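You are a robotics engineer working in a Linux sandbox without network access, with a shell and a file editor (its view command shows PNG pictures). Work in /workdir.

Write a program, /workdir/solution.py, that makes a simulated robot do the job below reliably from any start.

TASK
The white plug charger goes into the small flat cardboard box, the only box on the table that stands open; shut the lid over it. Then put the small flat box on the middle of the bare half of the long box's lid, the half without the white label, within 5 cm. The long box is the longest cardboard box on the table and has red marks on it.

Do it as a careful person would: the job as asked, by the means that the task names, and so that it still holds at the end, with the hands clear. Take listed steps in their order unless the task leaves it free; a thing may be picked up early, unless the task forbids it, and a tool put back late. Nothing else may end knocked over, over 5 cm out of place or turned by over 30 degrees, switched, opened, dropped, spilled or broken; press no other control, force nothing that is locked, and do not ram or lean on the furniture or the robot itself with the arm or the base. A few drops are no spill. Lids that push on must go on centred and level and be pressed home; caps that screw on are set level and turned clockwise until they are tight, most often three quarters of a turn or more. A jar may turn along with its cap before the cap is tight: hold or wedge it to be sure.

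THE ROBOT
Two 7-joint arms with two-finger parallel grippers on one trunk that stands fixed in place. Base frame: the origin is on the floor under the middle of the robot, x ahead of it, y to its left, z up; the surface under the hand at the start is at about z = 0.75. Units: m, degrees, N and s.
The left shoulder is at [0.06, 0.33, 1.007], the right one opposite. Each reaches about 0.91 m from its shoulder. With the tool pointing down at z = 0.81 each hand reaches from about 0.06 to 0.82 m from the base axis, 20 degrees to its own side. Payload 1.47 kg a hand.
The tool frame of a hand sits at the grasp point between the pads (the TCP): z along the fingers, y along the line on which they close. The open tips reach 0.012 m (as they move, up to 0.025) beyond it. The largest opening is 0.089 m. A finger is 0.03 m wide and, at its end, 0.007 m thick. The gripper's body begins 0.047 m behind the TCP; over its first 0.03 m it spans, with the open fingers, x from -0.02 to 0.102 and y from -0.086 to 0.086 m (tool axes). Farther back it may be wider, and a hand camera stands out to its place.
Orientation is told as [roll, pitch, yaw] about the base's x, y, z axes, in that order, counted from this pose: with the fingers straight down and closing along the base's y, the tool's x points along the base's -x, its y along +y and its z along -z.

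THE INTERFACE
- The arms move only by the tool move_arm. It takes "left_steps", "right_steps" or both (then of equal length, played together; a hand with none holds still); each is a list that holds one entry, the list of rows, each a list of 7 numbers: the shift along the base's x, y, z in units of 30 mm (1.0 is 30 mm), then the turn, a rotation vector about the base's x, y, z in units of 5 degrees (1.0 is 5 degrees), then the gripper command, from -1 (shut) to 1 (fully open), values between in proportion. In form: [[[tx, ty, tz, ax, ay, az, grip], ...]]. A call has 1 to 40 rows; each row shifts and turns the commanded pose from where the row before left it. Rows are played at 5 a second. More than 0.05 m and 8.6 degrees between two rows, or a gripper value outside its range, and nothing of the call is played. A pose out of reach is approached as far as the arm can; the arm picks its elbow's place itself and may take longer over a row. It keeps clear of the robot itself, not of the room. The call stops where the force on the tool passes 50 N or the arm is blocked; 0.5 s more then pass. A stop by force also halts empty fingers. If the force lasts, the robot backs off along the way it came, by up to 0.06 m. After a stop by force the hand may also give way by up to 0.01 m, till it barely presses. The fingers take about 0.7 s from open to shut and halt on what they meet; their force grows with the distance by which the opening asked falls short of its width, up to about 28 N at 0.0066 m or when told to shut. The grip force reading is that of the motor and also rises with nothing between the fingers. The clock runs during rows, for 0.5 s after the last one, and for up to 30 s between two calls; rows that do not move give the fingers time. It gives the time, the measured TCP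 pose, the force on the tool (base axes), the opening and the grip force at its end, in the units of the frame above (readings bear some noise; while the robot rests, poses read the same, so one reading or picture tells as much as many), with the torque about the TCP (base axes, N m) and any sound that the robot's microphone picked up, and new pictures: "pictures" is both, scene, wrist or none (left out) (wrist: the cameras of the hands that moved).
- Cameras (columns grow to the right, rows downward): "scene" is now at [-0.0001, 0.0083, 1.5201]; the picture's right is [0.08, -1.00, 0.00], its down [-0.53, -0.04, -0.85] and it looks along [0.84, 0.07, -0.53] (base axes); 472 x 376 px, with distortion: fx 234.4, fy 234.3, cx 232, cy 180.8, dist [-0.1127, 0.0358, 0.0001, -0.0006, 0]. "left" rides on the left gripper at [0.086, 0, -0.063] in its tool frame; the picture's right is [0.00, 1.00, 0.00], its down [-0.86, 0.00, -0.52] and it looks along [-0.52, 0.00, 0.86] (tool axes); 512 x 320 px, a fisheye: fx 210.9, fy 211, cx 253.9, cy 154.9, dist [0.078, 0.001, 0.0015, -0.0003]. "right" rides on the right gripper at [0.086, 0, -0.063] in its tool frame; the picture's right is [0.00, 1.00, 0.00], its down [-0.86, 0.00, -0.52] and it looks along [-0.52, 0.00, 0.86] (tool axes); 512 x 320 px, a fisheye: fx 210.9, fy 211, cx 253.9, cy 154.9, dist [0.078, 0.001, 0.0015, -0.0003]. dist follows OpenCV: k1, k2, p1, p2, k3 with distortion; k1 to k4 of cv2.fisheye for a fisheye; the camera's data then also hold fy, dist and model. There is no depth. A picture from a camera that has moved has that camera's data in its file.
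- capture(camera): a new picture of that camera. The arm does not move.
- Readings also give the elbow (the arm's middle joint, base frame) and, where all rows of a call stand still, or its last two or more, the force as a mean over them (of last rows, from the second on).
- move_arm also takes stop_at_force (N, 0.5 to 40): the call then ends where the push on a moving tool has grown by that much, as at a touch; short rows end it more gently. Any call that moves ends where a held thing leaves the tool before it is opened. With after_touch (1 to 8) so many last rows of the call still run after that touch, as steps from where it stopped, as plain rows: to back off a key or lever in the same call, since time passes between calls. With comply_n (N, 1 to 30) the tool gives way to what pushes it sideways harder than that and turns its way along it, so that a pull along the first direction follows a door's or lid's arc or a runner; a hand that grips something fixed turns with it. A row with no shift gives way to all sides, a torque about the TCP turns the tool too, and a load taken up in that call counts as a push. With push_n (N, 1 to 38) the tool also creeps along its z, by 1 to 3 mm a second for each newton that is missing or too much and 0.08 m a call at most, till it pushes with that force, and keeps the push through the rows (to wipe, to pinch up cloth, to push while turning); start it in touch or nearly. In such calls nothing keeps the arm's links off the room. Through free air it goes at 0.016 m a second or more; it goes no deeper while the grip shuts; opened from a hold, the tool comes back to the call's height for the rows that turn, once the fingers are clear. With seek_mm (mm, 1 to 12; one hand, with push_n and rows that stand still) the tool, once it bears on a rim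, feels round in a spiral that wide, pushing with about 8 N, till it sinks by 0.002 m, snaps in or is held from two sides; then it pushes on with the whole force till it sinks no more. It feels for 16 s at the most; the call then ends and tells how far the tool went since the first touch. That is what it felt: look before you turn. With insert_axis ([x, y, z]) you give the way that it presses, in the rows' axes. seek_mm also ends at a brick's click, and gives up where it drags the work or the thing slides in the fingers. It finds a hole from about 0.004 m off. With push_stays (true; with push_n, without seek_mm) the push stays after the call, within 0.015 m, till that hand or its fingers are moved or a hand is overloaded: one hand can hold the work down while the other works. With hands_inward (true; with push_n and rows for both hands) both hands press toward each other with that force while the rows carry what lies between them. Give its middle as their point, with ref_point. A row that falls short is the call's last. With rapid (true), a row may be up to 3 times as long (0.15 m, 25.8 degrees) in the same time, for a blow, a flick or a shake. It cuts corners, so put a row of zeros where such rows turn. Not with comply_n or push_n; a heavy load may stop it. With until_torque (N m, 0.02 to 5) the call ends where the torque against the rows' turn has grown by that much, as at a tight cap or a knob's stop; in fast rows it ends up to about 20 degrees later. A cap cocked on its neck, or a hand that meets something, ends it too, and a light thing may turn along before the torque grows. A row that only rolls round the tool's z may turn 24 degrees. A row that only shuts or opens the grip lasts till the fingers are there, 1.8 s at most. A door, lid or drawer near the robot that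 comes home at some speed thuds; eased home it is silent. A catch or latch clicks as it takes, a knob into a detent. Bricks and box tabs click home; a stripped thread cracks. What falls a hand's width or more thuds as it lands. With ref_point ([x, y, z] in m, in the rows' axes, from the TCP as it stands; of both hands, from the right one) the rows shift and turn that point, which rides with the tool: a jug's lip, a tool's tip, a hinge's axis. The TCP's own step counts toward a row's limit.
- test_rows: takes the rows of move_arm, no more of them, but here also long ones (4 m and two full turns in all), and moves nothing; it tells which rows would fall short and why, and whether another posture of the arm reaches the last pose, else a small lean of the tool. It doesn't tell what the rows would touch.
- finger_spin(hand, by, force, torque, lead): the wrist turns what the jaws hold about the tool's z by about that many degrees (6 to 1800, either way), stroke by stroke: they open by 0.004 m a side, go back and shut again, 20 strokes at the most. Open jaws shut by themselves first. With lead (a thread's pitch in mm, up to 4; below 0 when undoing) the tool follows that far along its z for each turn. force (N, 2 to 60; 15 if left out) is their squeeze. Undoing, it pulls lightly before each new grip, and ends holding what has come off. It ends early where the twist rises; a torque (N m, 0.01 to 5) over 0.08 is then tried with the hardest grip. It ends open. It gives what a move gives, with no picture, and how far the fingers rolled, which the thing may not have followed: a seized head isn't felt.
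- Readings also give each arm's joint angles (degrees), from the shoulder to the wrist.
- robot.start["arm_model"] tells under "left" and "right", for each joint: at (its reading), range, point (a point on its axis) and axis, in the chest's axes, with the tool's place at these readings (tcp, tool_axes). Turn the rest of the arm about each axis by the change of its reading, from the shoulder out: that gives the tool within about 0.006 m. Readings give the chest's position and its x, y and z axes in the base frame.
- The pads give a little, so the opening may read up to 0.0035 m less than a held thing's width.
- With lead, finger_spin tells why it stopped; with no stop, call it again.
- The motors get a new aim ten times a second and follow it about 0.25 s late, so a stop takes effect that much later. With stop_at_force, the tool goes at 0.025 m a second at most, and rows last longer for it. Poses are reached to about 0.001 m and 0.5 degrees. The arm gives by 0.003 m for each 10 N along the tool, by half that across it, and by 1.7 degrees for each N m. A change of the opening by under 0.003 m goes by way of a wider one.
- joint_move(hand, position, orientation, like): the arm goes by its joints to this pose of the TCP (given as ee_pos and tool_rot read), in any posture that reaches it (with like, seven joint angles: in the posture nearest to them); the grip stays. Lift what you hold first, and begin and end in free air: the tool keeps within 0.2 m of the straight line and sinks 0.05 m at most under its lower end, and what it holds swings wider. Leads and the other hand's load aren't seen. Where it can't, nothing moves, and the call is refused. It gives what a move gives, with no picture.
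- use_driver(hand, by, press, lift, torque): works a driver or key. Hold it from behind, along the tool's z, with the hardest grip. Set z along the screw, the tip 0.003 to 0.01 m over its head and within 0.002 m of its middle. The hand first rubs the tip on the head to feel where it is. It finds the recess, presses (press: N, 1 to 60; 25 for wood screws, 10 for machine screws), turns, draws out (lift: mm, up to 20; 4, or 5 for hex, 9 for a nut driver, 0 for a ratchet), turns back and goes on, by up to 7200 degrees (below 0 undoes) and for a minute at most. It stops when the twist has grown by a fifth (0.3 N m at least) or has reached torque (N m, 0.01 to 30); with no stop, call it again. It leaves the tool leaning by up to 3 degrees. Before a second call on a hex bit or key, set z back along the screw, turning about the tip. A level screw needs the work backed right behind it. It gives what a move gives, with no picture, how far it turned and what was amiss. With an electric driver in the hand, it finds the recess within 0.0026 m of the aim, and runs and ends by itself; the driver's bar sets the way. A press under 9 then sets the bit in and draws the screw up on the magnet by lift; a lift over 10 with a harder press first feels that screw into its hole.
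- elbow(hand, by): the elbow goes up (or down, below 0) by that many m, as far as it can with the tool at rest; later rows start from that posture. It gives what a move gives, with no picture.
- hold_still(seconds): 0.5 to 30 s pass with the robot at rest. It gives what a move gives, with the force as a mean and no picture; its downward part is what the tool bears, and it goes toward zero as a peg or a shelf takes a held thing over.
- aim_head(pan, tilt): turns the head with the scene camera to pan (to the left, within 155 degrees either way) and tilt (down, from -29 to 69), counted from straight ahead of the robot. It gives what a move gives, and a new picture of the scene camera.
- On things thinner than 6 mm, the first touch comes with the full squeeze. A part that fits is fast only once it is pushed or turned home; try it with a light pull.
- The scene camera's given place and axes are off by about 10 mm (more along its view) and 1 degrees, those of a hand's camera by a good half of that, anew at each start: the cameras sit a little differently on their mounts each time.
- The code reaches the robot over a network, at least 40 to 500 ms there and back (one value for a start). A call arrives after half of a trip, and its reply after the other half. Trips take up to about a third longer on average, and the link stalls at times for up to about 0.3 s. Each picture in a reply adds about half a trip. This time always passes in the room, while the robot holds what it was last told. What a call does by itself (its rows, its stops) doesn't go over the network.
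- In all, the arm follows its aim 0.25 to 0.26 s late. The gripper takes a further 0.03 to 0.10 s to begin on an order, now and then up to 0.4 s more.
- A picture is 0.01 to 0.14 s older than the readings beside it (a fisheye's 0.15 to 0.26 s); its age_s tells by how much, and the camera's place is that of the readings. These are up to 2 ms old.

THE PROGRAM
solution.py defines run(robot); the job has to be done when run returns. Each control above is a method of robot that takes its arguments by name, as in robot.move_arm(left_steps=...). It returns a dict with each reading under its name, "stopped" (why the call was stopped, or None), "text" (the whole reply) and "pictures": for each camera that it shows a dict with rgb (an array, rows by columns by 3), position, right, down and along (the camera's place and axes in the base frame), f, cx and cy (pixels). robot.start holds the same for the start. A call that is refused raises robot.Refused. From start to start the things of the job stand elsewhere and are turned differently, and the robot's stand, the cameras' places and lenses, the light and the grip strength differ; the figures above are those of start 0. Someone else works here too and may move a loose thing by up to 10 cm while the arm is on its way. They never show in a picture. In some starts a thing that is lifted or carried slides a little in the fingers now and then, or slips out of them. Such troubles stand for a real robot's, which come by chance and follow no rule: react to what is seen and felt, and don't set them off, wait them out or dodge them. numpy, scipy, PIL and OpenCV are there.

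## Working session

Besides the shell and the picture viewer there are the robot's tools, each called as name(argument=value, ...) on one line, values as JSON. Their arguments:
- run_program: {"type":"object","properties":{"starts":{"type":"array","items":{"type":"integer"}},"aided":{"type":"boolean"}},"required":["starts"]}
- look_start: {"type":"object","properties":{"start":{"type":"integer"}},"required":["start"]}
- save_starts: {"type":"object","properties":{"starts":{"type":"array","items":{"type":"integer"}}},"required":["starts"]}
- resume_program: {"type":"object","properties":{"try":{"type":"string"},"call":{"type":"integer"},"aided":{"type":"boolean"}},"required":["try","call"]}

Start 0 reads:
time: 0.0
left_ee_pos: [0.5142, 0.0962, 1.0225]
left_tool_rot: [0.0, 0.0, 0.0]
left_ft_force: [0.3, 0.3, -0.5]
left_ft_torque: [0.03, 0.0, -0.01]
left_grip_width: 0.0888
left_finger_force: 0.0
left_joint angles: [5.2, 6.8, 23.5, 100.2, -2.8, 73.6, -150.7]
left_elbow: [0.1396, 0.3025, 1.2917]
right_ee_pos: [0.3173, -0.6367, 1.0726]
right_tool_rot: [0.0, 0.0, 0.0]
right_ft_force: [-1.0, 1.3, -0.7]
right_ft_torque: [0.0, 0.02, 0.02]
right_grip_width: 0.0886
right_finger_force: 0.0
right_joint angles: [-47.3, -15.2, -2.3, 115.4, -0.6, 79.8, 130.6]
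right_elbow: [0.0404, -0.312, 1.3015]
chest position: [-0.0001, -0.0001, 1.007]
chest axes: [[1.0, -0.0002, 0.0], [0.0002, 1.0, 0.0], [0.0, 0.0, 1.0]]
head pan, tilt: [4.6, 32.2]
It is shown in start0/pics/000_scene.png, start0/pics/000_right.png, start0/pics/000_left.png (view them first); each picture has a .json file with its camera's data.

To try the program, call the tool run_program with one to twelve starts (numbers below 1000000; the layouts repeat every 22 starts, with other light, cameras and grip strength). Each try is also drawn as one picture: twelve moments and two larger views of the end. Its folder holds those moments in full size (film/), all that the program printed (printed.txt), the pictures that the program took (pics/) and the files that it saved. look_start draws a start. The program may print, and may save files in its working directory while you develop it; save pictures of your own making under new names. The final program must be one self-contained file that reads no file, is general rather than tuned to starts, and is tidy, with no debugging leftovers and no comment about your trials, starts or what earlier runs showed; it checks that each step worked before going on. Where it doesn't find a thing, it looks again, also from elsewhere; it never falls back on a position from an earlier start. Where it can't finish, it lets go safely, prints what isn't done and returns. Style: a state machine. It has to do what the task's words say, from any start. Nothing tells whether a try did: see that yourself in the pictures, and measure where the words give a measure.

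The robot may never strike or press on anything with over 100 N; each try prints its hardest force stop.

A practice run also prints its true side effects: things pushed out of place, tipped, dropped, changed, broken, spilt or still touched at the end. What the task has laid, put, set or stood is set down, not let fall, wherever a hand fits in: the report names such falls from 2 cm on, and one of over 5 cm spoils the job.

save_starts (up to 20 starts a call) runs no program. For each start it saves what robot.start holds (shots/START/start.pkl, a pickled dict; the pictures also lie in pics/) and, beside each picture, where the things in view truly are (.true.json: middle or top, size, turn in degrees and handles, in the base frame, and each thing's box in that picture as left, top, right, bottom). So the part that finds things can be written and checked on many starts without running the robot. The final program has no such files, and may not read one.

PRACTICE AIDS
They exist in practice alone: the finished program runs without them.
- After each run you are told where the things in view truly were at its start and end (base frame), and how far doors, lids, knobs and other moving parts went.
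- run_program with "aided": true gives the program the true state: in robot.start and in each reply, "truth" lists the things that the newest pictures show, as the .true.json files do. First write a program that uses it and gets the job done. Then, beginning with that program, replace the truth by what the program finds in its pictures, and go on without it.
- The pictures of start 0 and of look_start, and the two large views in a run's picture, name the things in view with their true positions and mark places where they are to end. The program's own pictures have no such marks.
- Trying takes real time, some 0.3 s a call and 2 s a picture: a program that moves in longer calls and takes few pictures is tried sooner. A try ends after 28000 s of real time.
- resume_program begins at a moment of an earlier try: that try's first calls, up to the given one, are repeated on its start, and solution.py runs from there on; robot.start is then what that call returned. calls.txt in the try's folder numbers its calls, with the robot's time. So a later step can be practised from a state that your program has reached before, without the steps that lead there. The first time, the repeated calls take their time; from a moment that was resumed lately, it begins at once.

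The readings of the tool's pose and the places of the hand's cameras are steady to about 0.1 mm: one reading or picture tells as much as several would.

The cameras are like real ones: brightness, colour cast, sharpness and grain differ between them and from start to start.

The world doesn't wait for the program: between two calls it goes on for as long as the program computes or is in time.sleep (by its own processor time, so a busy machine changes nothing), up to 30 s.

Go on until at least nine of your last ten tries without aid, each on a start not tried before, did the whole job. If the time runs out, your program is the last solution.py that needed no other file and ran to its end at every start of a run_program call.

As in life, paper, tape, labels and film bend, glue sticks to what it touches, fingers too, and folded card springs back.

```bash
cd /workdir; ls -laR . | head -50; cat start0/pics/*.json; nproc; free -g; python3 -V; pip list 2>/dev/null
```

```text
.:
total 16
drwxr-xr-x  4 agent agent 4096 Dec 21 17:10 .
drwxr-xr-x 22 root  root  4096 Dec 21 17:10 ..
drwxr-xr-x  2 agent agent 4096 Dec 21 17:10 pics
drwxr-xr-x  3 agent agent 4096 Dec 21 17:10 start0

./pics:
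total 8
drwxr-xr-x 2 agent agent 4096 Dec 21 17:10 .
drwxr-xr-x 4 agent agent 4096 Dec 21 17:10 ..

./start0:
total 12
drwxr-xr-x 3 agent agent 4096 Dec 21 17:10 .
drwxr-xr-x 4 agent agent 4096 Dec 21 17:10 ..
drwxr-xr-x 2 agent agent 4096 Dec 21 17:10 pics

./start0/pics:
total 596
drwxr-xr-x 2 agent agent   4096 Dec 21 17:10 .
drwxr-xr-x 3 agent agent   4096 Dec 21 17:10 ..
-rw-r--r-- 1 agent agent    270 Jan  1  1970 000_left.json
-rw-r--r-- 1 agent agent 202274 Jan  1  1970 000_left.png
-rw-r--r-- 1 agent agent    271 Jan  1  1970 000_right.json
-rw-r--r-- 1 agent agent 181468 Jan  1  1970 000_right.png
-rw-r--r-- 1 agent agent    276 Jan  1  1970 000_scene.json
-rw-r--r-- 1 agent agent 197668 Jan  1  1970 000_scene.png
{"position": [0.4287, 0.0964, 1.086], "right": [0.0011, 1.0, -0.0012], "down": [0.8552, -0.0003, 0.5182], "along": [0.5182, -0.0016, -0.8552], "f": 210.9, "cx": 253.9, "cy": 154.9, "fy": 211.0, "dist": [0.078, 0.001, 0.0015, -0.0003], "model": "fisheye", "age_s": 0.182}{"position": [0.2318, -0.6369, 1.1352], "right": [0.0007, 1.0, -0.0014], "down": [0.8551, 0.0001, 0.5184], "along": [0.5184, -0.0016, -0.8551], "f": 210.9, "cx": 253.9, "cy": 154.9, "fy": 211.0, "dist": [0.078, 0.001, 0.0015, -0.0003], "model": "fisheye", "age_s": 0.188}{"position": [-0.0001, 0.0083, 1.5201], "right": [0.0804, -0.9968, 0.0], "down": [-0.5318, -0.0429, -0.8458], "along": [0.843, 0.068, -0.5336], "f": 234.4, "cx": 232.0, "cy": 180.8, "fy": 234.3, "dist": [-0.1127, 0.0358, 0.0001, -0.0006, 0], "model": "radial", "age_s": 0.034}2
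               total        used        free      shared  buff/cache   available
Mem:               3           0           3           0           0           3
Swap:              0           0           0
Python 3.13.15
```

View /workdir/start0/pics/000_scene.png

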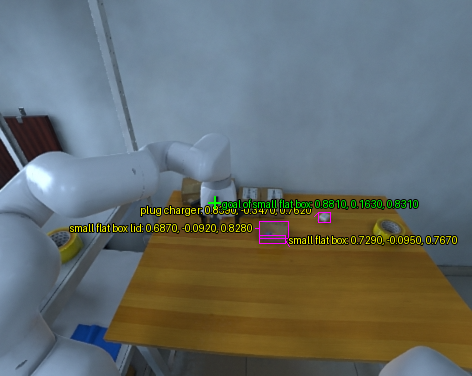

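View /workdir/start0/pics/000_left.png

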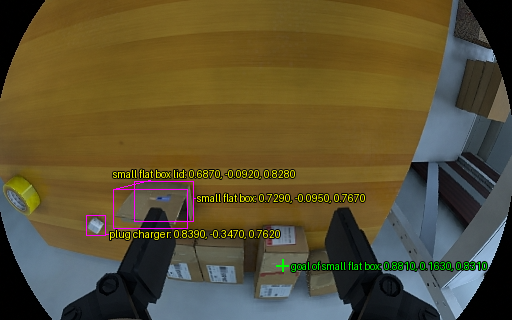

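View /workdir/start0/pics/000_right.png

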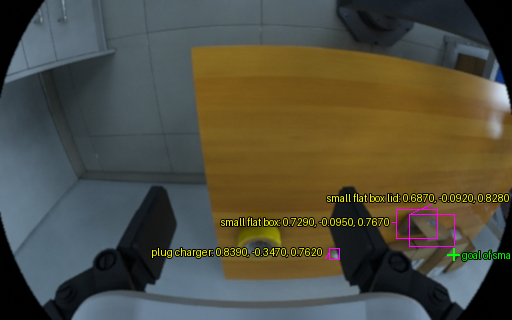

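save_starts(starts=[0,1,2,3,4,5,6,7,8,9,10])

```text
shots/0: start.pkl, pics/000_scene.true.json, pics/000_right.true.json, pics/000_left.true.json
shots/1: start.pkl, pics/000_scene.true.json, pics/000_right.true.json, pics/000_left.true.json
shots/2: start.pkl, pics/000_scene.true.json, pics/000_right.true.json, pics/000_left.true.json
shots/3: start.pkl, pics/000_scene.true.json, pics/000_right.true.json, pics/000_left.true.json
shots/4: start.pkl, pics/000_scene.true.json, pics/000_right.true.json, pics/000_left.true.json
shots/5: start.pkl, pics/000_scene.true.json, pics/000_right.true.json, pics/000_left.true.json
shots/6: start.pkl, pics/000_scene.true.json, pics/000_right.true.json, pics/000_left.true.json
shots/7: start.pkl, pics/000_scene.true.json, pics/000_right.true.json, pics/000_left.true.json
shots/8: start.pkl, pics/000_scene.true.json, pics/000_right.true.json, pics/000_left.true.json
shots/9: start.pkl, pics/000_scene.true.json, pics/000_right.true.json, pics/000_left.true.json
shots/10: start.pkl, pics/000_scene.true.json, pics/000_right.true.json, pics/000_left.true.json
```

```bash
cd /workdir; ls -R shots/0; cat shots/0/pics/*.true.json; python3 -c "
import pickle,pprint
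d=pickle.load(open('shots/0/start.pkl','rb'))
for k,v in d.items():
    if k=='pictures':
        for c,p in v.items(): print(c,{a:(b if a!='rgb' else b.shape) for a,b in p.items()})
    else: print(k,':',v)
"; python3 -c "
import numpy, scipy, cv2, PIL; print(numpy.__version__, scipy.__version__, cv2.__version__, PIL.__version__)
import matplotlib"
```

```text
shots/0:
pics
start.pkl

shots/0/pics:
000_left.json
000_left.png
000_left.true.json
000_right.json
000_right.png
000_right.true.json
000_scene.json
000_scene.png
000_scene.true.json
{"time_s": 0.0, "things": [{"name": "plug charger", "centre": [0.839, -0.347, 0.762], "size": [0.062, 0.036, 0.024], "yaw": 135.0, "tilt": 0, "foot_top_z": [0.75, 0.774], "box": [86, 215, 105, 235]}, {"name": "small flat box lid", "centre": [0.687, -0.092, 0.828], "handles": [[0.683, -0.091, 0.863]], "moves": "turns", "axis": [-0.08, -1.0, 0.0], "pivot": [0.69, -0.092, 0.785], "now": 95.0, "shut_open": [0.0, 170.0], "box": [113, 189, 187, 228]}, {"name": "small flat box", "centre": [0.729, -0.095, 0.767], "size": [0.116, 0.082, 0.034], "yaw": 85.0, "tilt": 0, "foot_top_z": [0.75, 0.784], "box": [134, 181, 193, 221]}, {"name": "bare front half of the long box lid", "top": [0.881, 0.163, 0.831], "size": [0.096, 0.116], "yaw": -95.0}]}{"time_s": 0.0, "things": [{"name": "plug charger", "centre": [0.839, -0.347, 0.762], "size": [0.062, 0.036, 0.024], "yaw": 135.0, "tilt": 0, "foot_top_z": [0.75, 0.774], "box": [329, 248, 339, 259]}, {"name": "small flat box lid", "centre": [0.687, -0.092, 0.828], "handles": [[0.683, -0.091, 0.863]], "moves": "turns", "axis": [-0.08, -1.0, 0.0], "pivot": [0.69, -0.092, 0.785], "now": 95.0, "shut_open": [0.0, 170.0], "box": [409, 214, 454, 246]}, {"name": "small flat box", "centre": [0.729, -0.095, 0.767],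 "size": [0.116, 0.082, 0.034], "yaw": 85.0, "tilt": 0, "foot_top_z": [0.75, 0.784], "box": [396, 209, 437, 238]}, {"name": "bare front half of the long box lid", "top": [0.881, 0.163, 0.831], "size": [0.096, 0.116], "yaw": -95.0}]}{"time_s": 0.0, "things": [{"name": "plug charger", "centre": [0.839, -0.347, 0.762], "size": [0.062, 0.036, 0.024], "yaw": 135.0, "tilt": 0, "foot_top_z": [0.75, 0.774], "box": [318, 212, 330, 222]}, {"name": "small flat box lid", "centre": [0.687, -0.092, 0.828], "handles": [[0.683, -0.091, 0.863]], "moves": "turns", "axis": [-0.08, -1.0, 0.0], "pivot": [0.69, -0.092, 0.785], "now": 95.0, "shut_open": [0.0, 170.0], "box": [259, 221, 288, 238]}, {"name": "small flat box", "centre": [0.729, -0.095, 0.767], "size": [0.116, 0.082, 0.034], "yaw": 85.0, "tilt": 0, "foot_top_z": [0.75, 0.784], "box": [259, 235, 285, 243]}, {"name": "bare front half of the long box lid", "top": [0.881, 0.163, 0.831], "size": [0.096, 0.116], "yaw": -95.0}]}stopped : None
text : time: 0.0
left_ee_pos: [0.5142, 0.0962, 1.0225]
left_tool_rot: [0.0, 0.0, 0.0]
left_ft_force: [0.3, 0.3, -0.5]
left_ft_torque: [0.03, 0.0, -0.01]
left_grip_width: 0.0888
left_finger_force: 0.0
left_joint angles: [5.2, 6.8, 23.5, 100.2, -2.8, 73.6, -150.7]
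left_elbow: [0.1396, 0.3025, 1.2917]
right_ee_pos: [0.3173, -0.6367, 1.0726]
right_tool_rot: [0.0, 0.0, 0.0]
right_ft_force: [-1.0, 1.3, -0.7]
right_ft_torque: [0.0, 0.02, 0.02]
right_grip_width: 0.0886
right_finger_force: 0.0
right_joint angles: [-47.3, -15.2, -2.3, 115.4, -0.6, 79.8, 130.6]
right_elbow: [0.0404, -0.312, 1.3015]
chest position: [-0.0001, -0.0001, 1.007]
chest axes: [[1.0, -0.0002, 0.0], [0.0002, 1.0, 0.0], [0.0, 0.0, 1.0]]
head pan, tilt: [4.6, 32.2]
time : 0.0
left_ee_pos : [0.5142, 0.0962, 1.0225]
left_tool_rot : [0.0, 0.0, 0.0]
left_ft_force : [0.3, 0.3, -0.5]
left_ft_torque : [0.03, 0.0, -0.01]
left_grip_width : 0.0888
left_finger_force : 0.0
left_joint angles : [5.2, 6.8, 23.5, 100.2, -2.8, 73.6, -150.7]
left_elbow : [0.1396, 0.3025, 1.2917]
right_ee_pos : [0.3173, -0.6367, 1.0726]
right_tool_rot : [0.0, 0.0, 0.0]
right_ft_force : [-1.0, 1.3, -0.7]
right_ft_torque : [0.0, 0.02, 0.02]
right_grip_width : 0.0886
right_finger_force : 0.0
right_joint angles : [-47.3, -15.2, -2.3, 115.4, -0.6, 79.8, 130.6]
right_elbow : [0.0404, -0.312, 1.3015]
chest position : [-0.0001, -0.0001, 1.007]
chest axes : [[1.0, -0.0002, 0.0], [0.0002, 1.0, 0.0], [0.0, 0.0, 1.0]]
head pan, tilt : [4.6, 32.2]
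scene {'position': array([-1.0000e-04,  8.3000e-03,  1.5201e+00]), 'right': array([ 0.0804, -0.9968,  0.    ]), 'down': array([-0.5318, -0.0429, -0.8458]), 'along': array([ 0.843 ,  0.068 , -0.5336]), 'f': 234.4, 'cx': 232.0, 'cy': 180.8, 'fy': 234.3, 'dist': array([-1.127e-01,  3.580e-02,  1.000e-04, -6.000e-04,  0.000e+00]), 'model': 'radial', 'age_s': 0.034, 'rgb': (376, 472, 3)}
right {'position': array([ 0.2318, -0.6369,  1.1352]), 'right': array([ 7.0e-04,  1.0e+00, -1.4e-03]), 'down': array([8.551e-01, 1.000e-04, 5.184e-01]), 'along': array([ 0.5184, -0.0016, -0.8551]), 'f': 210.9, 'cx': 253.9, 'cy': 154.9, 'fy': 211.0, 'dist': array([ 0.078 ,  0.001 ,  0.0015, -0.0003]), 'model': 'fisheye', 'age_s': 0.188, 'rgb': (320, 512, 3)}
left {'position': array([0.4287, 0.0964, 1.086 ]), 'right': array([ 0.0011,  1.    , -0.0012]), 'down': array([ 8.552e-01, -3.000e-04,  5.182e-01]), 'along': array([ 0.5182, -0.0016, -0.8552]), 'f': 210.9, 'cx': 253.9, 'cy': 154.9, 'fy': 211.0, 'dist': array([ 0.078 ,  0.001 ,  0.0015, -0.0003]), 'model': 'fisheye', 'age_s': 0.182, 'rgb': (320, 512, 3)}
arm_model : {'left': {'at': [5.18, 6.85, 23.45, 100.16, -2.84, 73.57, -150.72], 'range': [[-175.0, 175.0], [-116.0, 118.0], [-175.0, 175.0], [-3.0, 181.0], [-175.0, 175.0], [-95.0, 178.0], [-175.0, 175.0]], 'point': [[0.06, 0.33, 0.0], [0.06, 0.33, 0.0], [0.0948, 0.3268, 0.2909], [0.1405, 0.3017, 0.2852], [0.448, 0.1336, 0.2625], [0.448, 0.1336, 0.2625], [0.5143, 0.0965, 0.1655]], 'axis': [[0.0, 0.0, -1.0], [0.0903, 0.9959, 0.0], [-0.1188, 0.0108, -0.9929], [0.4764, 0.8779, -0.0475], [-0.8366, 0.4692, 0.2828], [0.4892, 0.8722, 0.0], [0.0, 0.0, 1.0]], 'slides': [False, False, False, False, False, False, False], 'tcp': [0.5143, 0.0965, 0.0157], 'tool_axes': [[-1.0, 0.0002, 0.0], [0.0002, 1.0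, 0.0], [0.0, 0.0, -1.0]]}, 'right': {'at': [-47.27, -15.24, -2.33, 115.39, -0.62, 79.84, 130.59], 'range': [[-175.0, 175.0], [-116.0, 118.0], [-175.0, 175.0], [-3.0, 181.0], [-175.0, 175.0], [-95.0, 178.0], [-175.0, 175.0]], 'point': [[0.06, -0.33, 0.0], [0.06, -0.33, 0.0], [0.0077, -0.2734, 0.2827], [0.0405, -0.312, 0.2965], [0.2681, -0.579, 0.3124], [0.2681, -0.579, 0.3124], [0.3176, -0.6367, 0.2154]], 'axis': [[0.0, 0.0, 1.0], [0.7346, 0.6785, 0.0], [-0.1784, 0.1931, 0.9648], [0.7605, 0.6492, 0.0107], [0.6405, -0.7475, -0.1763], [0.7594, 0.6507, 0.0], [0.0, 0.0, -1.0]], 'slides': [False, False, False, False, False, False, False], 'tcp': [0.3176, -0.6367, 0.0656], 'tool_axes': [[-1.0, 0.0, 0.0], [0.0, 1.0, 0.0], [0.0, 0.0, -1.0]]}}
2.3.5 1.16.1 4.12.0 12.3.0Traceback (most recent call last):
  File "<string>", line 3, in <module>
    import matplotlib
ModuleNotFoundError: No module named 'matplotlib'
```

```bash
cd /workdir; python3 -c "
import json,pickle
for s in range(11):
    d=pickle.load(open(f'shots/{s}/start.pkl','rb'))
    print(s,d['left_ee_pos'],d['right_ee_pos'],d['head pan, tilt'],d['chest position'],d['pictures']['scene']['position'], d['left_tool_rot'],d['right_tool_rot'])
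    seen={}
    for c in ['scene','left','right']:
        for t in json.load(open(f'shots/{s}/pics/000_{c}.true.json'))['things']:
            t.pop('box',None); seen[t['name']]=t
    for t in seen.values(): print('   ',t)
"
python3 -c "
import cv2,numpy as np
ims=[cv2.imread(f'/workdir/shots/{s}/pics/000_scene.png') for s in range(11)]+[np.zeros((376,472,3),np.uint8)]
cv2.imwrite('/tmp/a.png',np.vstack([np.hstack(ims[i*4:i*4+4]) for i in range(3)]))
ims=[cv2.imread(f'/workdir/shots/{s}/pics/000_left.png') for s in range(11)]+[np.zeros((320,512,3),np.uint8)]
cv2.imwrite('/tmp/b.png',np.vstack([np.hstack(ims[i*3:i*3+3]) for i in range(4)]))
"
```

```text
0 [0.5142, 0.0962, 1.0225] [0.3173, -0.6367, 1.0726] [4.6, 32.2] [-0.0001, -0.0001, 1.007] [-1.0000e-04  8.3000e-03  1.5201e+00] [0.0, 0.0, 0.0] [0.0, 0.0, 0.0]
    {'name': 'plug charger', 'centre': [0.839, -0.347, 0.762], 'size': [0.062, 0.036, 0.024], 'yaw': 135.0, 'tilt': 0, 'foot_top_z': [0.75, 0.774]}
    {'name': 'small flat box lid', 'centre': [0.687, -0.092, 0.828], 'handles': [[0.683, -0.091, 0.863]], 'moves': 'turns', 'axis': [-0.08, -1.0, 0.0], 'pivot': [0.69, -0.092, 0.785], 'now': 95.0, 'shut_open': [0.0, 170.0]}
    {'name': 'small flat box', 'centre': [0.729, -0.095, 0.767], 'size': [0.116, 0.082, 0.034], 'yaw': 85.0, 'tilt': 0, 'foot_top_z': [0.75, 0.784]}
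    {'name': 'bare front half of the long box lid', 'top': [0.881, 0.163, 0.831], 'size': [0.096, 0.116], 'yaw': -95.0}
1 [0.4568, 0.2767, 1.0061] [0.4389, -0.1469, 1.057] [-9.3, 47.3] [-0.0, 0.0001, 1.007] [-0.0135 -0.0146  1.4948] [0.0, 0.0, 0.0] [0.0, -0.1, -0.1]
    {'name': 'plug charger', 'centre': [0.725, -0.1, 0.762], 'size': [0.062, 0.036, 0.024], 'yaw': 180.0, 'tilt': 0, 'foot_top_z': [0.75, 0.774]}
    {'name': 'small flat box', 'centre': [0.544, 0.089, 0.767], 'size': [0.116, 0.082, 0.034], 'yaw': 4.0, 'tilt': 0, 'foot_top_z': [0.75, 0.784]}
    {'name': 'small flat box lid', 'centre': [0.541, 0.131, 0.828], 'handles': [[0.541, 0.135, 0.863]], 'moves': 'turns', 'axis': [-1.0, -0.07, 0.0], 'pivot': [0.541, 0.128, 0.785], 'now': 95.0, 'shut_open': [0.0, 170.0]}
    {'name': 'bare front half of the long box lid', 'top': [0.881, 0.163, 0.831], 'size': [0.096, 0.116], 'yaw': -95.0}
    {'name': 'free end of the full spare tape roll', 'centre': [0.424, 0.539, 0.984], 'moves': 'turns', 'axis': [0.0, 0.0, -1.0], 'pivot': [0.41, 0.54, 0.984], 'now': 0.0, 'shut_open': [-10.0, 178.0]}
    {'name': 'full spare tape roll', 'centre': [0.41, 0.6, 0.984], 'size': [0.12, 0.12, 0.048], 'yaw': -90.0, 'tilt': 0, 'foot_top_z': [0.96, 1.008]}
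2 [0.4431, 0.1342, 1.046] [0.4166, -0.2014, 1.0167] [1.9, 53.9] [-0.0001, 0.0, 1.0068] [-0.0199  0.0027  1.4848] [0.0, 0.0, 0.0] [0.0, 0.0, 0.0]
    {'name': 'plug charger', 'centre': [0.572, -0.284, 0.762], 'size': [0.062, 0.036, 0.024], 'yaw': 113.0, 'tilt': 0, 'foot_top_z': [0.75, 0.774]}
    {'name': 'small flat box', 'centre': [0.655, -0.026, 0.767], 'size': [0.116, 0.082, 0.034], 'yaw': 5.0, 'tilt': 0, 'foot_top_z': [0.75, 0.784]}
    {'name': 'small flat box lid', 'centre': [0.651, 0.016, 0.828], 'handles': [[0.651, 0.02, 0.863]], 'moves': 'turns', 'axis': [-1.0, -0.1, 0.0], 'pivot': [0.651, 0.013, 0.785], 'now': 95.0, 'shut_open': [0.0, 170.0]}
    {'name': 'bare front half of the long box lid', 'top': [0.831, 0.163, 0.831], 'size': [0.096, 0.116], 'yaw': -95.0}
    {'name': 'free end of the full spare tape roll', 'centre': [0.374, 0.539, 0.984], 'moves': 'turns', 'axis': [0.0, 0.0, -1.0], 'pivot': [0.36, 0.54, 0.984], 'now': 0.0, 'shut_open': [-10.0, 178.0]}
3 [0.3872, 0.2535, 1.0887] [0.4376, -0.151, 1.0524] [12.2, 53.8] [0.0, -0.0, 1.0071] [-0.0217  0.0174  1.485 ] [0.0, 0.0, 0.0] [0.0, -0.1, -0.1]
    {'name': 'plug charger', 'centre': [0.729, -0.067, 0.762], 'size': [0.062, 0.036, 0.024], 'yaw': 79.0, 'tilt': 0, 'foot_top_z': [0.75, 0.774]}
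    {'name': 'small flat box', 'centre': [0.55, 0.13, 0.767], 'size': [0.116, 0.082, 0.034], 'yaw': 87.0, 'tilt': 0, 'foot_top_z': [0.75, 0.784]}
    {'name': 'small flat box lid', 'centre': [0.508, 0.132, 0.828], 'handles': [[0.504, 0.132, 0.863]], 'moves': 'turns', 'axis': [-0.05, -1.0, 0.0], 'pivot': [0.511, 0.132, 0.785], 'now': 95.0, 'shut_open': [0.0, 170.0]}
    {'name': 'bare front half of the long box lid', 'top': [0.881, 0.163, 0.831], 'size': [0.096, 0.116], 'yaw': -95.0}
    {'name': 'free end of the full spare tape roll', 'centre': [0.424, 0.539, 0.984], 'moves': 'turns', 'axis': [0.0, 0.0, -1.0], 'pivot': [0.41, 0.54, 0.984], 'now': 0.0, 'shut_open': [-10.0, 178.0]}
    {'name': 'full spare tape roll', 'centre': [0.41, 0.6, 0.984], 'size': [0.12, 0.12, 0.048], 'yaw': -90.0, 'tilt': 0, 'foot_top_z': [0.96, 1.008]}
    {'name': 'twelve volt two amp adapter box lid', 'centre': [0.2, 0.614, 1.008], 'handles': [[0.197, 0.665, 1.008]], 'moves': 'turns', 'axis': [1.0, 0.05, 0.0], 'pivot': [0.203, 0.554, 1.008], 'now': -0.0, 'shut_open': [0.0, 170.0]}
    {'name': 'twelve volt two amp adapter box', 'centre': [0.2, 0.61, 0.984], 'size': [0.114, 0.192, 0.048], 'yaw': -87.0, 'tilt': 0, 'foot_top_z': [0.96, 1.007]}
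    {'name': 'free end of the packing tape roll', 'centre': [0.731, -0.327, 0.774], 'moves': 'turns', 'axis': [0.0, 0.0, -1.0], 'pivot': [0.745, -0.326, 0.774], 'now': 0.0, 'shut_open': [-10.0, 178.0]}
4 [0.3799, 0.0948, 1.0782] [0.3766, -0.269, 1.084] [-3.2, 55.2] [0.0001, -0.0001, 1.007] [-0.0217 -0.0044  1.4829] [0.0, 0.0, 0.0] [0.0, 0.0, 0.0]
    {'name': 'plug charger', 'centre': [0.51, -0.353, 0.762], 'size': [0.062, 0.036, 0.024], 'yaw': -155.0, 'tilt': 0, 'foot_top_z': [0.75, 0.774]}
    {'name': 'small flat box lid', 'centre': [0.469, -0.074, 0.828], 'handles': [[0.465, -0.075, 0.863]], 'moves': 'turns', 'axis': [0.1, -0.99, 0.0], 'pivot': [0.472, -0.074, 0.785], 'now': 95.0, 'shut_open': [0.0, 170.0]}
    {'name': 'small flat box', 'centre': [0.511, -0.07, 0.767], 'size': [0.116, 0.082, 0.034], 'yaw': 96.0, 'tilt': 0, 'foot_top_z': [0.75, 0.784]}
    {'name': 'bare front half of the long box lid', 'top': [0.881, 0.163, 0.831], 'size': [0.096, 0.116], 'yaw': -95.0}
    {'name': 'free end of the packing tape roll', 'centre': [0.574, -0.441, 0.774], 'moves': 'turns', 'axis': [0.0, 0.0, -1.0], 'pivot': [0.588, -0.44, 0.774], 'now': 0.0, 'shut_open': [-10.0, 178.0]}
    {'name': 'packing tape roll', 'centre': [0.593, -0.5, 0.774], 'size': [0.12, 0.12, 0.048], 'yaw': -90.0, 'tilt': 0, 'foot_top_z': [0.75, 0.798]}
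5 [0.4495, 0.1102, 1.0305] [0.4223, -0.2845, 1.0367] [-15.2, 55.2] [-0.0, 0.0, 1.007] [-0.0244 -0.021   1.4829] [0.0, 0.0, 0.0] [0.0, 0.0, -0.1]
    {'name': 'plug charger', 'centre': [0.708, -0.26, 0.762], 'size': [0.062, 0.036, 0.024], 'yaw': 124.0, 'tilt': 0, 'foot_top_z': [0.75, 0.774]}
    {'name': 'small flat box', 'centre': [0.541, -0.142, 0.767], 'size': [0.116, 0.082, 0.034], 'yaw': 178.0, 'tilt': 0, 'foot_top_z': [0.75, 0.784]}
    {'name': 'small flat box lid', 'centre': [0.539, -0.185, 0.828], 'handles': [[0.539, -0.188, 0.863]], 'moves': 'turns', 'axis': [1.0, -0.04, 0.0], 'pivot': [0.54, -0.182, 0.785], 'now': 95.0, 'shut_open': [0.0, 170.0]}
    {'name': 'bare front half of the long box lid', 'top': [0.881, 0.163, 0.831], 'size': [0.096, 0.116], 'yaw': -95.0}
    {'name': 'free end of the packing tape roll', 'centre': [0.731, -0.309, 0.774], 'moves': 'turns', 'axis': [0.0, 0.0, -1.0], 'pivot': [0.745, -0.308, 0.774], 'now': 0.0, 'shut_open': [-10.0, 178.0]}
    {'name': 'packing tape roll', 'centre': [0.75, -0.368, 0.774], 'size': [0.12, 0.12, 0.048], 'yaw': -90.0, 'tilt': 0, 'foot_top_z': [0.75, 0.798]}
6 [0.4357, 0.1569, 1.0621] [0.4335, -0.3232, 1.0622] [-0.4, 41.3] [0.0002, -0.0001, 1.007] [-1.9000e-03 -7.0000e-04  1.5003e+00] [0.0, 0.0, 0.0] [0.0, 0.0, 0.0]
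    {'name': 'plug charger', 'centre': [0.761, -0.251, 0.762], 'size': [0.062, 0.036, 0.024], 'yaw': 97.0, 'tilt': 0, 'foot_top_z': [0.75, 0.774]}
    {'name': 'small flat box', 'centre': [0.475, -0.111, 0.767], 'size': [0.116, 0.082, 0.034], 'yaw': 2.0, 'tilt': 0, 'foot_top_z': [0.75, 0.784]}
    {'name': 'small flat box lid', 'centre': [0.474, -0.069, 0.828], 'handles': [[0.474, -0.065, 0.863]], 'moves': 'turns', 'axis': [-1.0, -0.03, 0.0], 'pivot': [0.474, -0.072, 0.785], 'now': 95.0, 'shut_open': [0.0, 170.0]}
    {'name': 'bare front half of the long box lid', 'top': [0.831, 0.213, 0.831], 'size': [0.096, 0.116], 'yaw': -95.0}
    {'name': 'free end of the packing tape roll', 'centre': [0.745, -0.391, 0.774], 'moves': 'turns', 'axis': [0.0, 0.0, -1.0], 'pivot': [0.759, -0.39, 0.774], 'now': 0.0, 'shut_open': [-10.0, 178.0]}
    {'name': 'free end of the full spare tape roll', 'centre': [0.374, 0.589, 0.984], 'moves': 'turns', 'axis': [0.0, 0.0, -1.0], 'pivot': [0.36, 0.59, 0.984], 'now': 0.0, 'shut_open': [-10.0, 178.0]}
7 [0.5659, 0.3135, 1.0142] [0.4296, -0.1722, 1.0573] [-7.9, 50.6] [0.0001, -0.0001, 1.007] [-0.0168 -0.0118  1.4896] [0.0, 0.0, 0.1] [0.0, -0.1, -0.1]
    {'name': 'plug charger', 'centre': [0.602, -0.331, 0.762], 'size': [0.062, 0.036, 0.024], 'yaw': 14.0, 'tilt': 0, 'foot_top_z': [0.75, 0.774]}
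    {'name': 'small flat box', 'centre': [0.648, 0.096, 0.767], 'size': [0.116, 0.082, 0.034], 'yaw': 179.0, 'tilt': 0, 'foot_top_z': [0.75, 0.784]}
    {'name': 'small flat box lid', 'centre': [0.647, 0.053, 0.828], 'handles': [[0.647, 0.05, 0.863]], 'moves': 'turns', 'axis': [1.0, -0.02, 0.0], 'pivot': [0.647, 0.056, 0.785], 'now': 95.0, 'shut_open': [0.0, 170.0]}
    {'name': 'bare front half of the long box lid', 'top': [0.831, 0.213, 0.831], 'size': [0.096, 0.116], 'yaw': -95.0}
    {'name': 'long box lid', 'centre': [0.896, 0.204, 0.829], 'handles': [[0.892, 0.159, 0.829]], 'moves': 'turns', 'axis': [-1.0, 0.09, 0.0], 'pivot': [0.9, 0.256, 0.829], 'now': -0.0, 'shut_open': [0.0, 170.0]}
    {'name': 'long box', 'centre': [0.896, 0.207, 0.789], 'size': [0.101, 0.254, 0.079], 'yaw': -95.0, 'tilt': 0, 'foot_top_z': [0.75, 0.829]}
    {'name': 'small carton back long flap', 'centre': [0.961, 0.304, 0.809], 'handles': [[0.961, 0.304, 0.792]], 'moves': 'turns', 'axis': [-0.98, -0.19, 0.0], 'pivot': [0.961, 0.304, 0.826], 'now': 0.0, 'shut_open': [0.0, 170.0]}
    {'name': 'small carton', 'centre': [0.949, 0.364, 0.789], 'size': [0.153, 0.078, 0.121], 'yaw': 11.0, 'tilt': 90, 'foot_top_z': [0.75, 0.828]}
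8 [0.461, 0.0416, 1.01] [0.4284, -0.3189, 1.062] [-7.0, 44.8] [-0.0001, -0.0, 1.0071] [-0.0105 -0.0112  1.4988] [0.0, 0.0, 0.0] [0.0, 0.0, 0.0]
    {'name': 'plug charger', 'centre': [0.702, -0.464, 0.762], 'size': [0.062, 0.036, 0.024], 'yaw': -29.0, 'tilt': 0, 'foot_top_z': [0.75, 0.774]}
    {'name': 'small flat box', 'centre': [0.537, -0.16, 0.767], 'size': [0.116, 0.082, 0.034], 'yaw': -95.0, 'tilt': 0, 'foot_top_z': [0.75, 0.784]}
    {'name': 'small flat box lid', 'centre': [0.579, -0.164, 0.828], 'handles': [[0.583, -0.164, 0.863]], 'moves': 'turns', 'axis': [0.09, 1.0, 0.0], 'pivot': [0.576, -0.164, 0.785], 'now': 95.0, 'shut_open': [0.0, 170.0]}
    {'name': 'bare front half of the long box lid', 'top': [0.831, 0.163, 0.831], 'size': [0.096, 0.116], 'yaw': -95.0}
9 [0.4437, 0.1306, 1.0499] [0.3958, -0.2398, 1.0792] [-1.1, 53.7] [0.0, 0.0002, 1.007] [-0.0196 -0.0017  1.4851] [0.0, 0.0, -0.1] [0.0, 0.0, 0.0]
    {'name': 'plug charger', 'centre': [0.547, -0.366, 0.762], 'size': [0.062, 0.036, 0.024], 'yaw': 51.0, 'tilt': 0, 'foot_top_z': [0.75, 0.774]}
    {'name': 'small flat box', 'centre': [0.51, -0.07, 0.767], 'size': [0.116, 0.082, 0.034], 'yaw': 0.0, 'tilt': 0, 'foot_top_z': [0.75, 0.784]}
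    {'name': 'small flat box lid', 'centre': [0.51, -0.028, 0.828], 'handles': [[0.51, -0.024, 0.863]], 'moves': 'turns', 'axis': [-1.0, 0.0, 0.0], 'pivot': [0.51, -0.031, 0.785], 'now': 95.0, 'shut_open': [0.0, 170.0]}
    {'name': 'bare front half of the long box lid', 'top': [0.881, 0.163, 0.831], 'size': [0.096, 0.116], 'yaw': -95.0}
    {'name': 'free end of the full spare tape roll', 'centre': [0.424, 0.539, 0.984], 'moves': 'turns', 'axis': [0.0, 0.0, -1.0], 'pivot': [0.41, 0.54, 0.984], 'now': 0.0, 'shut_open': [-10.0, 178.0]}
    {'name': 'free end of the packing tape roll', 'centre': [0.611, -0.441, 0.774], 'moves': 'turns', 'axis': [0.0, 0.0, -1.0], 'pivot': [0.625, -0.44, 0.774], 'now': 0.0, 'shut_open': [-10.0, 178.0]}
10 [0.4596, 0.0534, 1.0116] [0.43, -0.3167, 1.0359] [9.8, 36.2] [0.0, -0.0, 1.0072] [-0.0039  0.017   1.513 ] [0.0, 0.0, 0.0] [0.0, 0.0, 0.0]
    {'name': 'plug charger', 'centre': [0.804, -0.285, 0.762], 'size': [0.062, 0.036, 0.024], 'yaw': 57.0, 'tilt': 0, 'foot_top_z': [0.75, 0.774]}
    {'name': 'small flat box', 'centre': [0.523, -0.204, 0.767], 'size': [0.116, 0.082, 0.034], 'yaw': -90.0, 'tilt': 0, 'foot_top_z': [0.75, 0.784]}
    {'name': 'small flat box lid', 'centre': [0.566, -0.204, 0.828], 'handles': [[0.569, -0.204, 0.863]], 'moves': 'turns', 'axis': [0.0, 1.0, 0.0], 'pivot': [0.562, -0.204, 0.785], 'now': 95.0, 'shut_open': [0.0, 170.0]}
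    {'name': 'bare front half of the long box lid', 'top': [0.881, 0.163, 0.831], 'size': [0.096, 0.116], 'yaw': -95.0}
```

View /tmp/a.png

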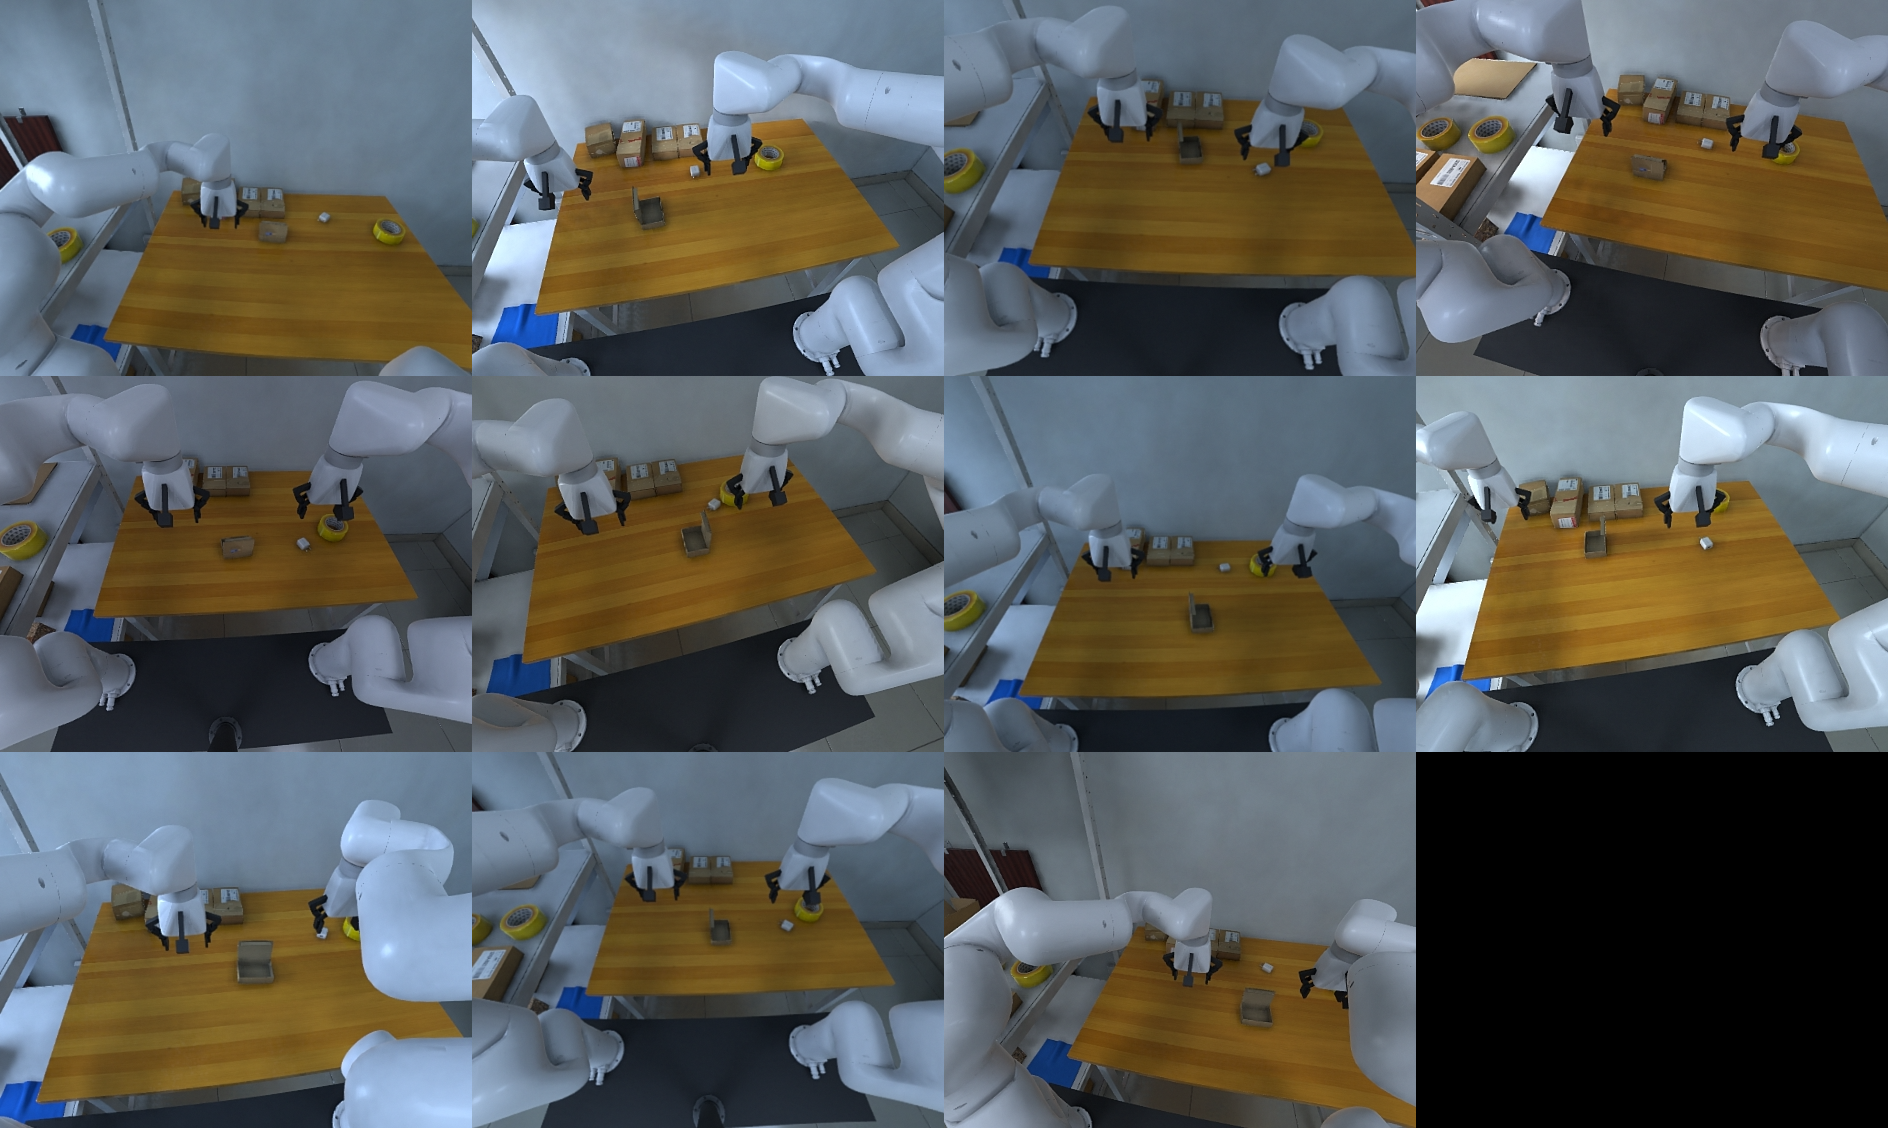

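View /tmp/b.png

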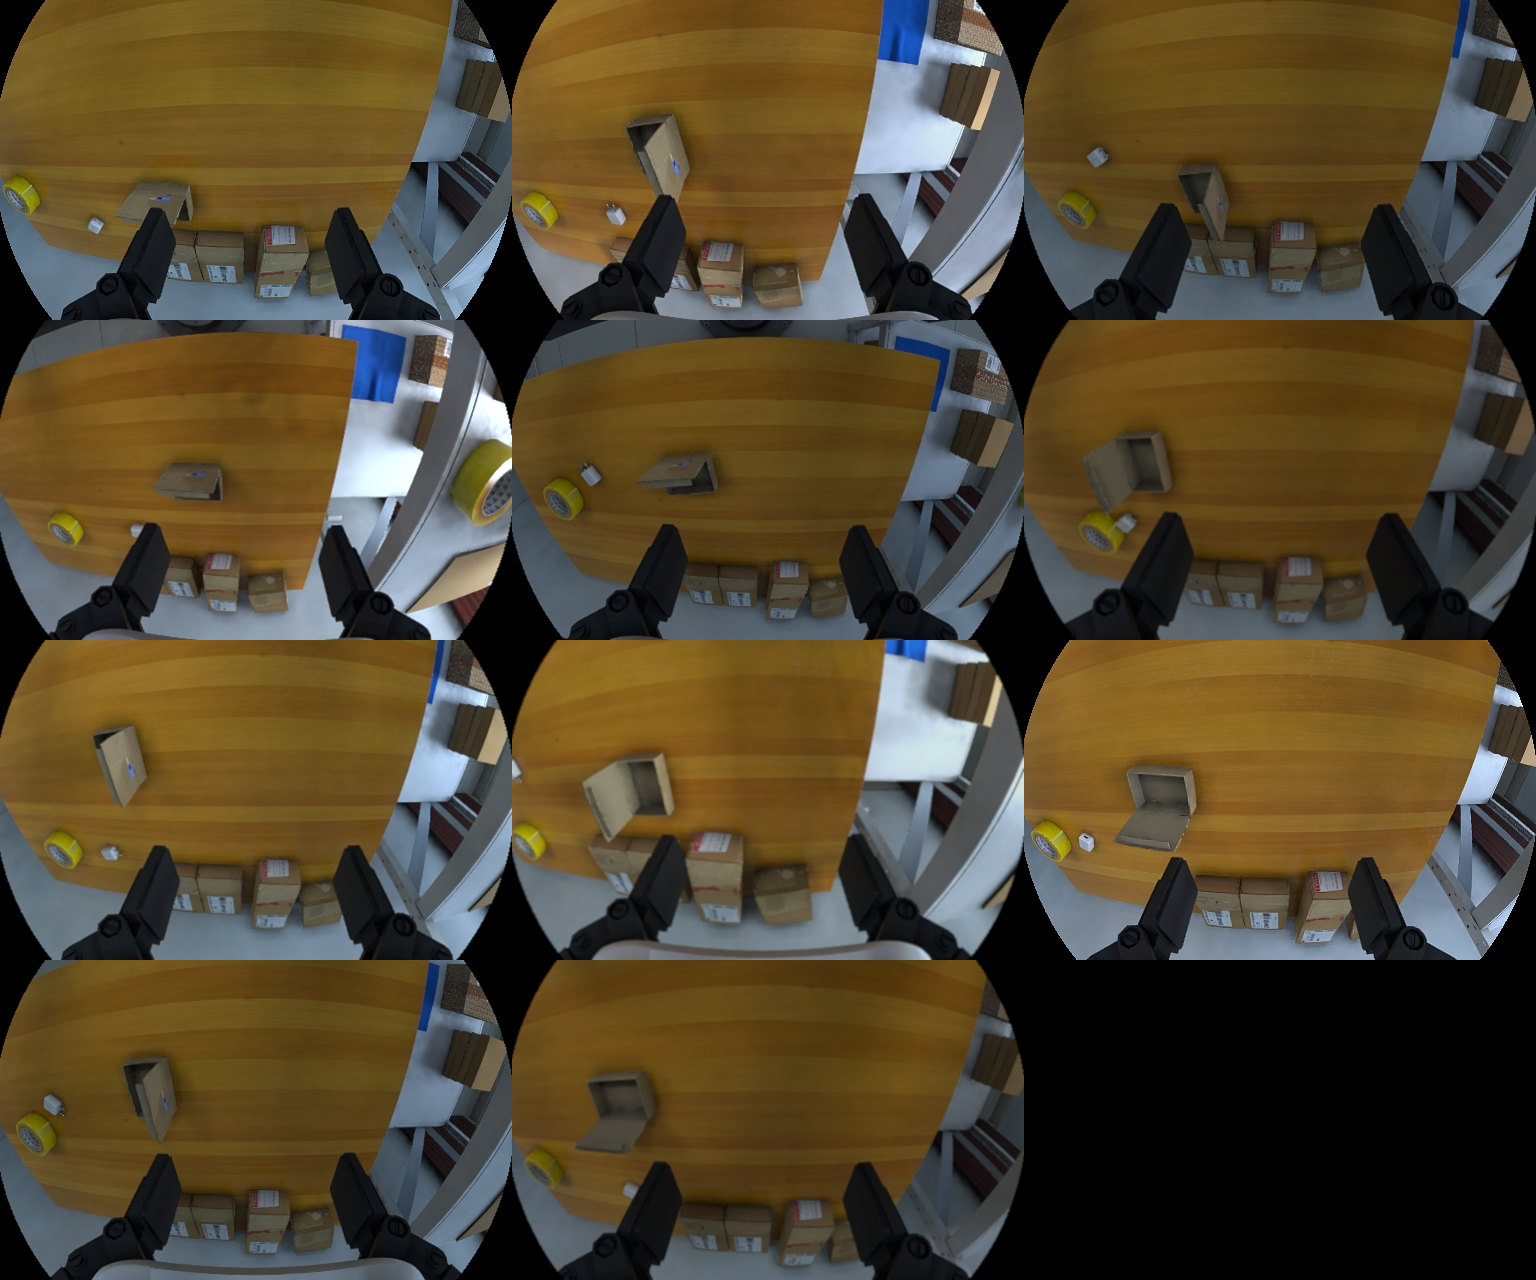

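```bash
mkdir -p /workdir/dev && cd /workdir && cat > dev/base.py <<'EOF'
import numpy as np, pickle, os
from scipy.spatial.transform import Rotation as Rot
R0 = np.diag([-1.0, 1.0, -1.0])
def rpy(r, p, y): return Rot.from_euler('xyz', [r, p, y], degrees=True).as_matrix() @ R0
def rz(a): return Rot.from_euler('z', a, degrees=True).as_matrix()
def ry(a): return Rot.from_euler('y', a, degrees=True).as_matrix()
class Bot:
    def __init__(s, robot):
        s.r = robot; s.last = robot.start; s.grip = {'left': 1.0, 'right': 1.0}; s.n = 0; s.log=[]
    def pose(s, h):
        return np.array(s.last[h + '_ee_pos']), rpy(*s.last[h + '_tool_rot'])
    def rows(s, h, way, step=0.045, turn=8.0):
        p, R = s.pose(h); rows = []
        for q, Q, g in way:
            q = np.array(q, float)
            rv = Rot.from_matrix(Q @ R.T).as_rotvec(degrees=True)
            n = int(max(1, np.ceil(np.linalg.norm(q - p) / step), np.ceil(np.linalg.norm(rv) / turn)))
            rows += [[*((q - p) / n / 0.03), *(rv / n / 5), g]] * n
            p, R = q, Q
        return [[float(x) for x in r] for r in rows]
    def go(s, h, way, step=0.045, turn=8.0, **kw):
        rows = s.rows(h, way, step, turn)
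        for i in range(0, len(rows), 40):
            s.last = s.r.move_arm(**{h + '_steps': [rows[i:i + 40]]}, **kw)
            if s.last['stopped']: break
        p, R = s.pose(h)
        print(h, 'at', p, s.last[h + '_tool_rot'], 'err', np.round((p - way[-1][0]) * 1000, 1), 'J', s.last[h + '_joint angles'], 'F', s.last[h + '_ft_force'], 'w', s.last[h + '_grip_width'], s.last['stopped'])
        return s.last
    def snap(s, cam):
        r = s.r.capture(camera=cam)
        s.log.append(r); return r
    def save(s):
        pickle.dump(s.log, open('log.pkl', 'wb'))
def truth(r, name):
    for t in r.get('truth', []):
        if t['name'] == name: return t
EOF
cat > dev/e1.py <<'EOF'
def run(robot):
    print(os.getcwd(), os.listdir('.'))
    b = Bot(robot)
    print(robot.start['truth'])
    c = np.array(truth(robot.start, 'small flat box')['centre'])
    ch = np.array(truth(robot.start, 'plug charger')['centre'])
    r = b.go('left', [((0.45, 0.25, 1.05), rpy(0, 0, 0), 1)])
    print(r['text'])
    print(robot.test_rows(right_steps=[[[0, 0, 0, 0, 0, 18, 1]]]))
    print(robot.test_rows(right_steps=[[[0, 0, 0, 0, 0, -18, 1]]]))
    print(robot.test_rows(left_steps=[[[0, 0, 0, 0, 0, 18, 1]]]))
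    print(robot.test_rows(left_steps=[[[0, 0, 0, 0, 0, -18, 1]]]))
    b.go('right', [(ch + [0, 0, 0.12], rpy(0, 0, 0), 1)])
    r = b.snap('right'); print(r['text'], r.keys())
    b.go('right', [(ch + [0, 0, 0.05], rpy(0, 0, 0), 1)]); b.snap('right')
    b.go('right', [(ch + [0, 0, 0.2], rpy(0, 0, 0), 1), (c + [0, 0, 0.2], rpy(0, 0, 0), 1)]); b.snap('right')
    b.go('right', [(c + [0, 0, 0.14], rpy(0, 0, 0), 1)]); b.snap('right')
    b.go('right', [(c + [0, -0.04, 0.14], rpy(0, 0, 90), 1)]); b.snap('right')
    b.go('right', [(c + [-0.09, 0.02, 0.14], rpy(0, -30, 0), 1)]); b.snap('right')
    b.go('right', [(c + [-0.1, 0.02, 0.07], rpy(0, -45, 0), 1)]); b.snap('right')
    b.go('right', [(c + [-0.1, 0.02, 0.2], rpy(0, -45, 0), 1), ((0.45, -0.35, 1.05), rpy(0, 0, 0), 1)])
    b.go('left', [((0.80, 0.165, 0.98), rpy(0, -35, 0), 1)]); b.snap('left')
    b.go('left', [((0.87, 0.165, 0.90), rpy(0, -45, 0), 1)]); b.snap('left')
    r = robot.aim_head(pan=0, tilt=45); print(r['text'])
    b.save()
EOF
cat dev/base.py dev/e1.py > solution.py
```

```text
(no output)
```

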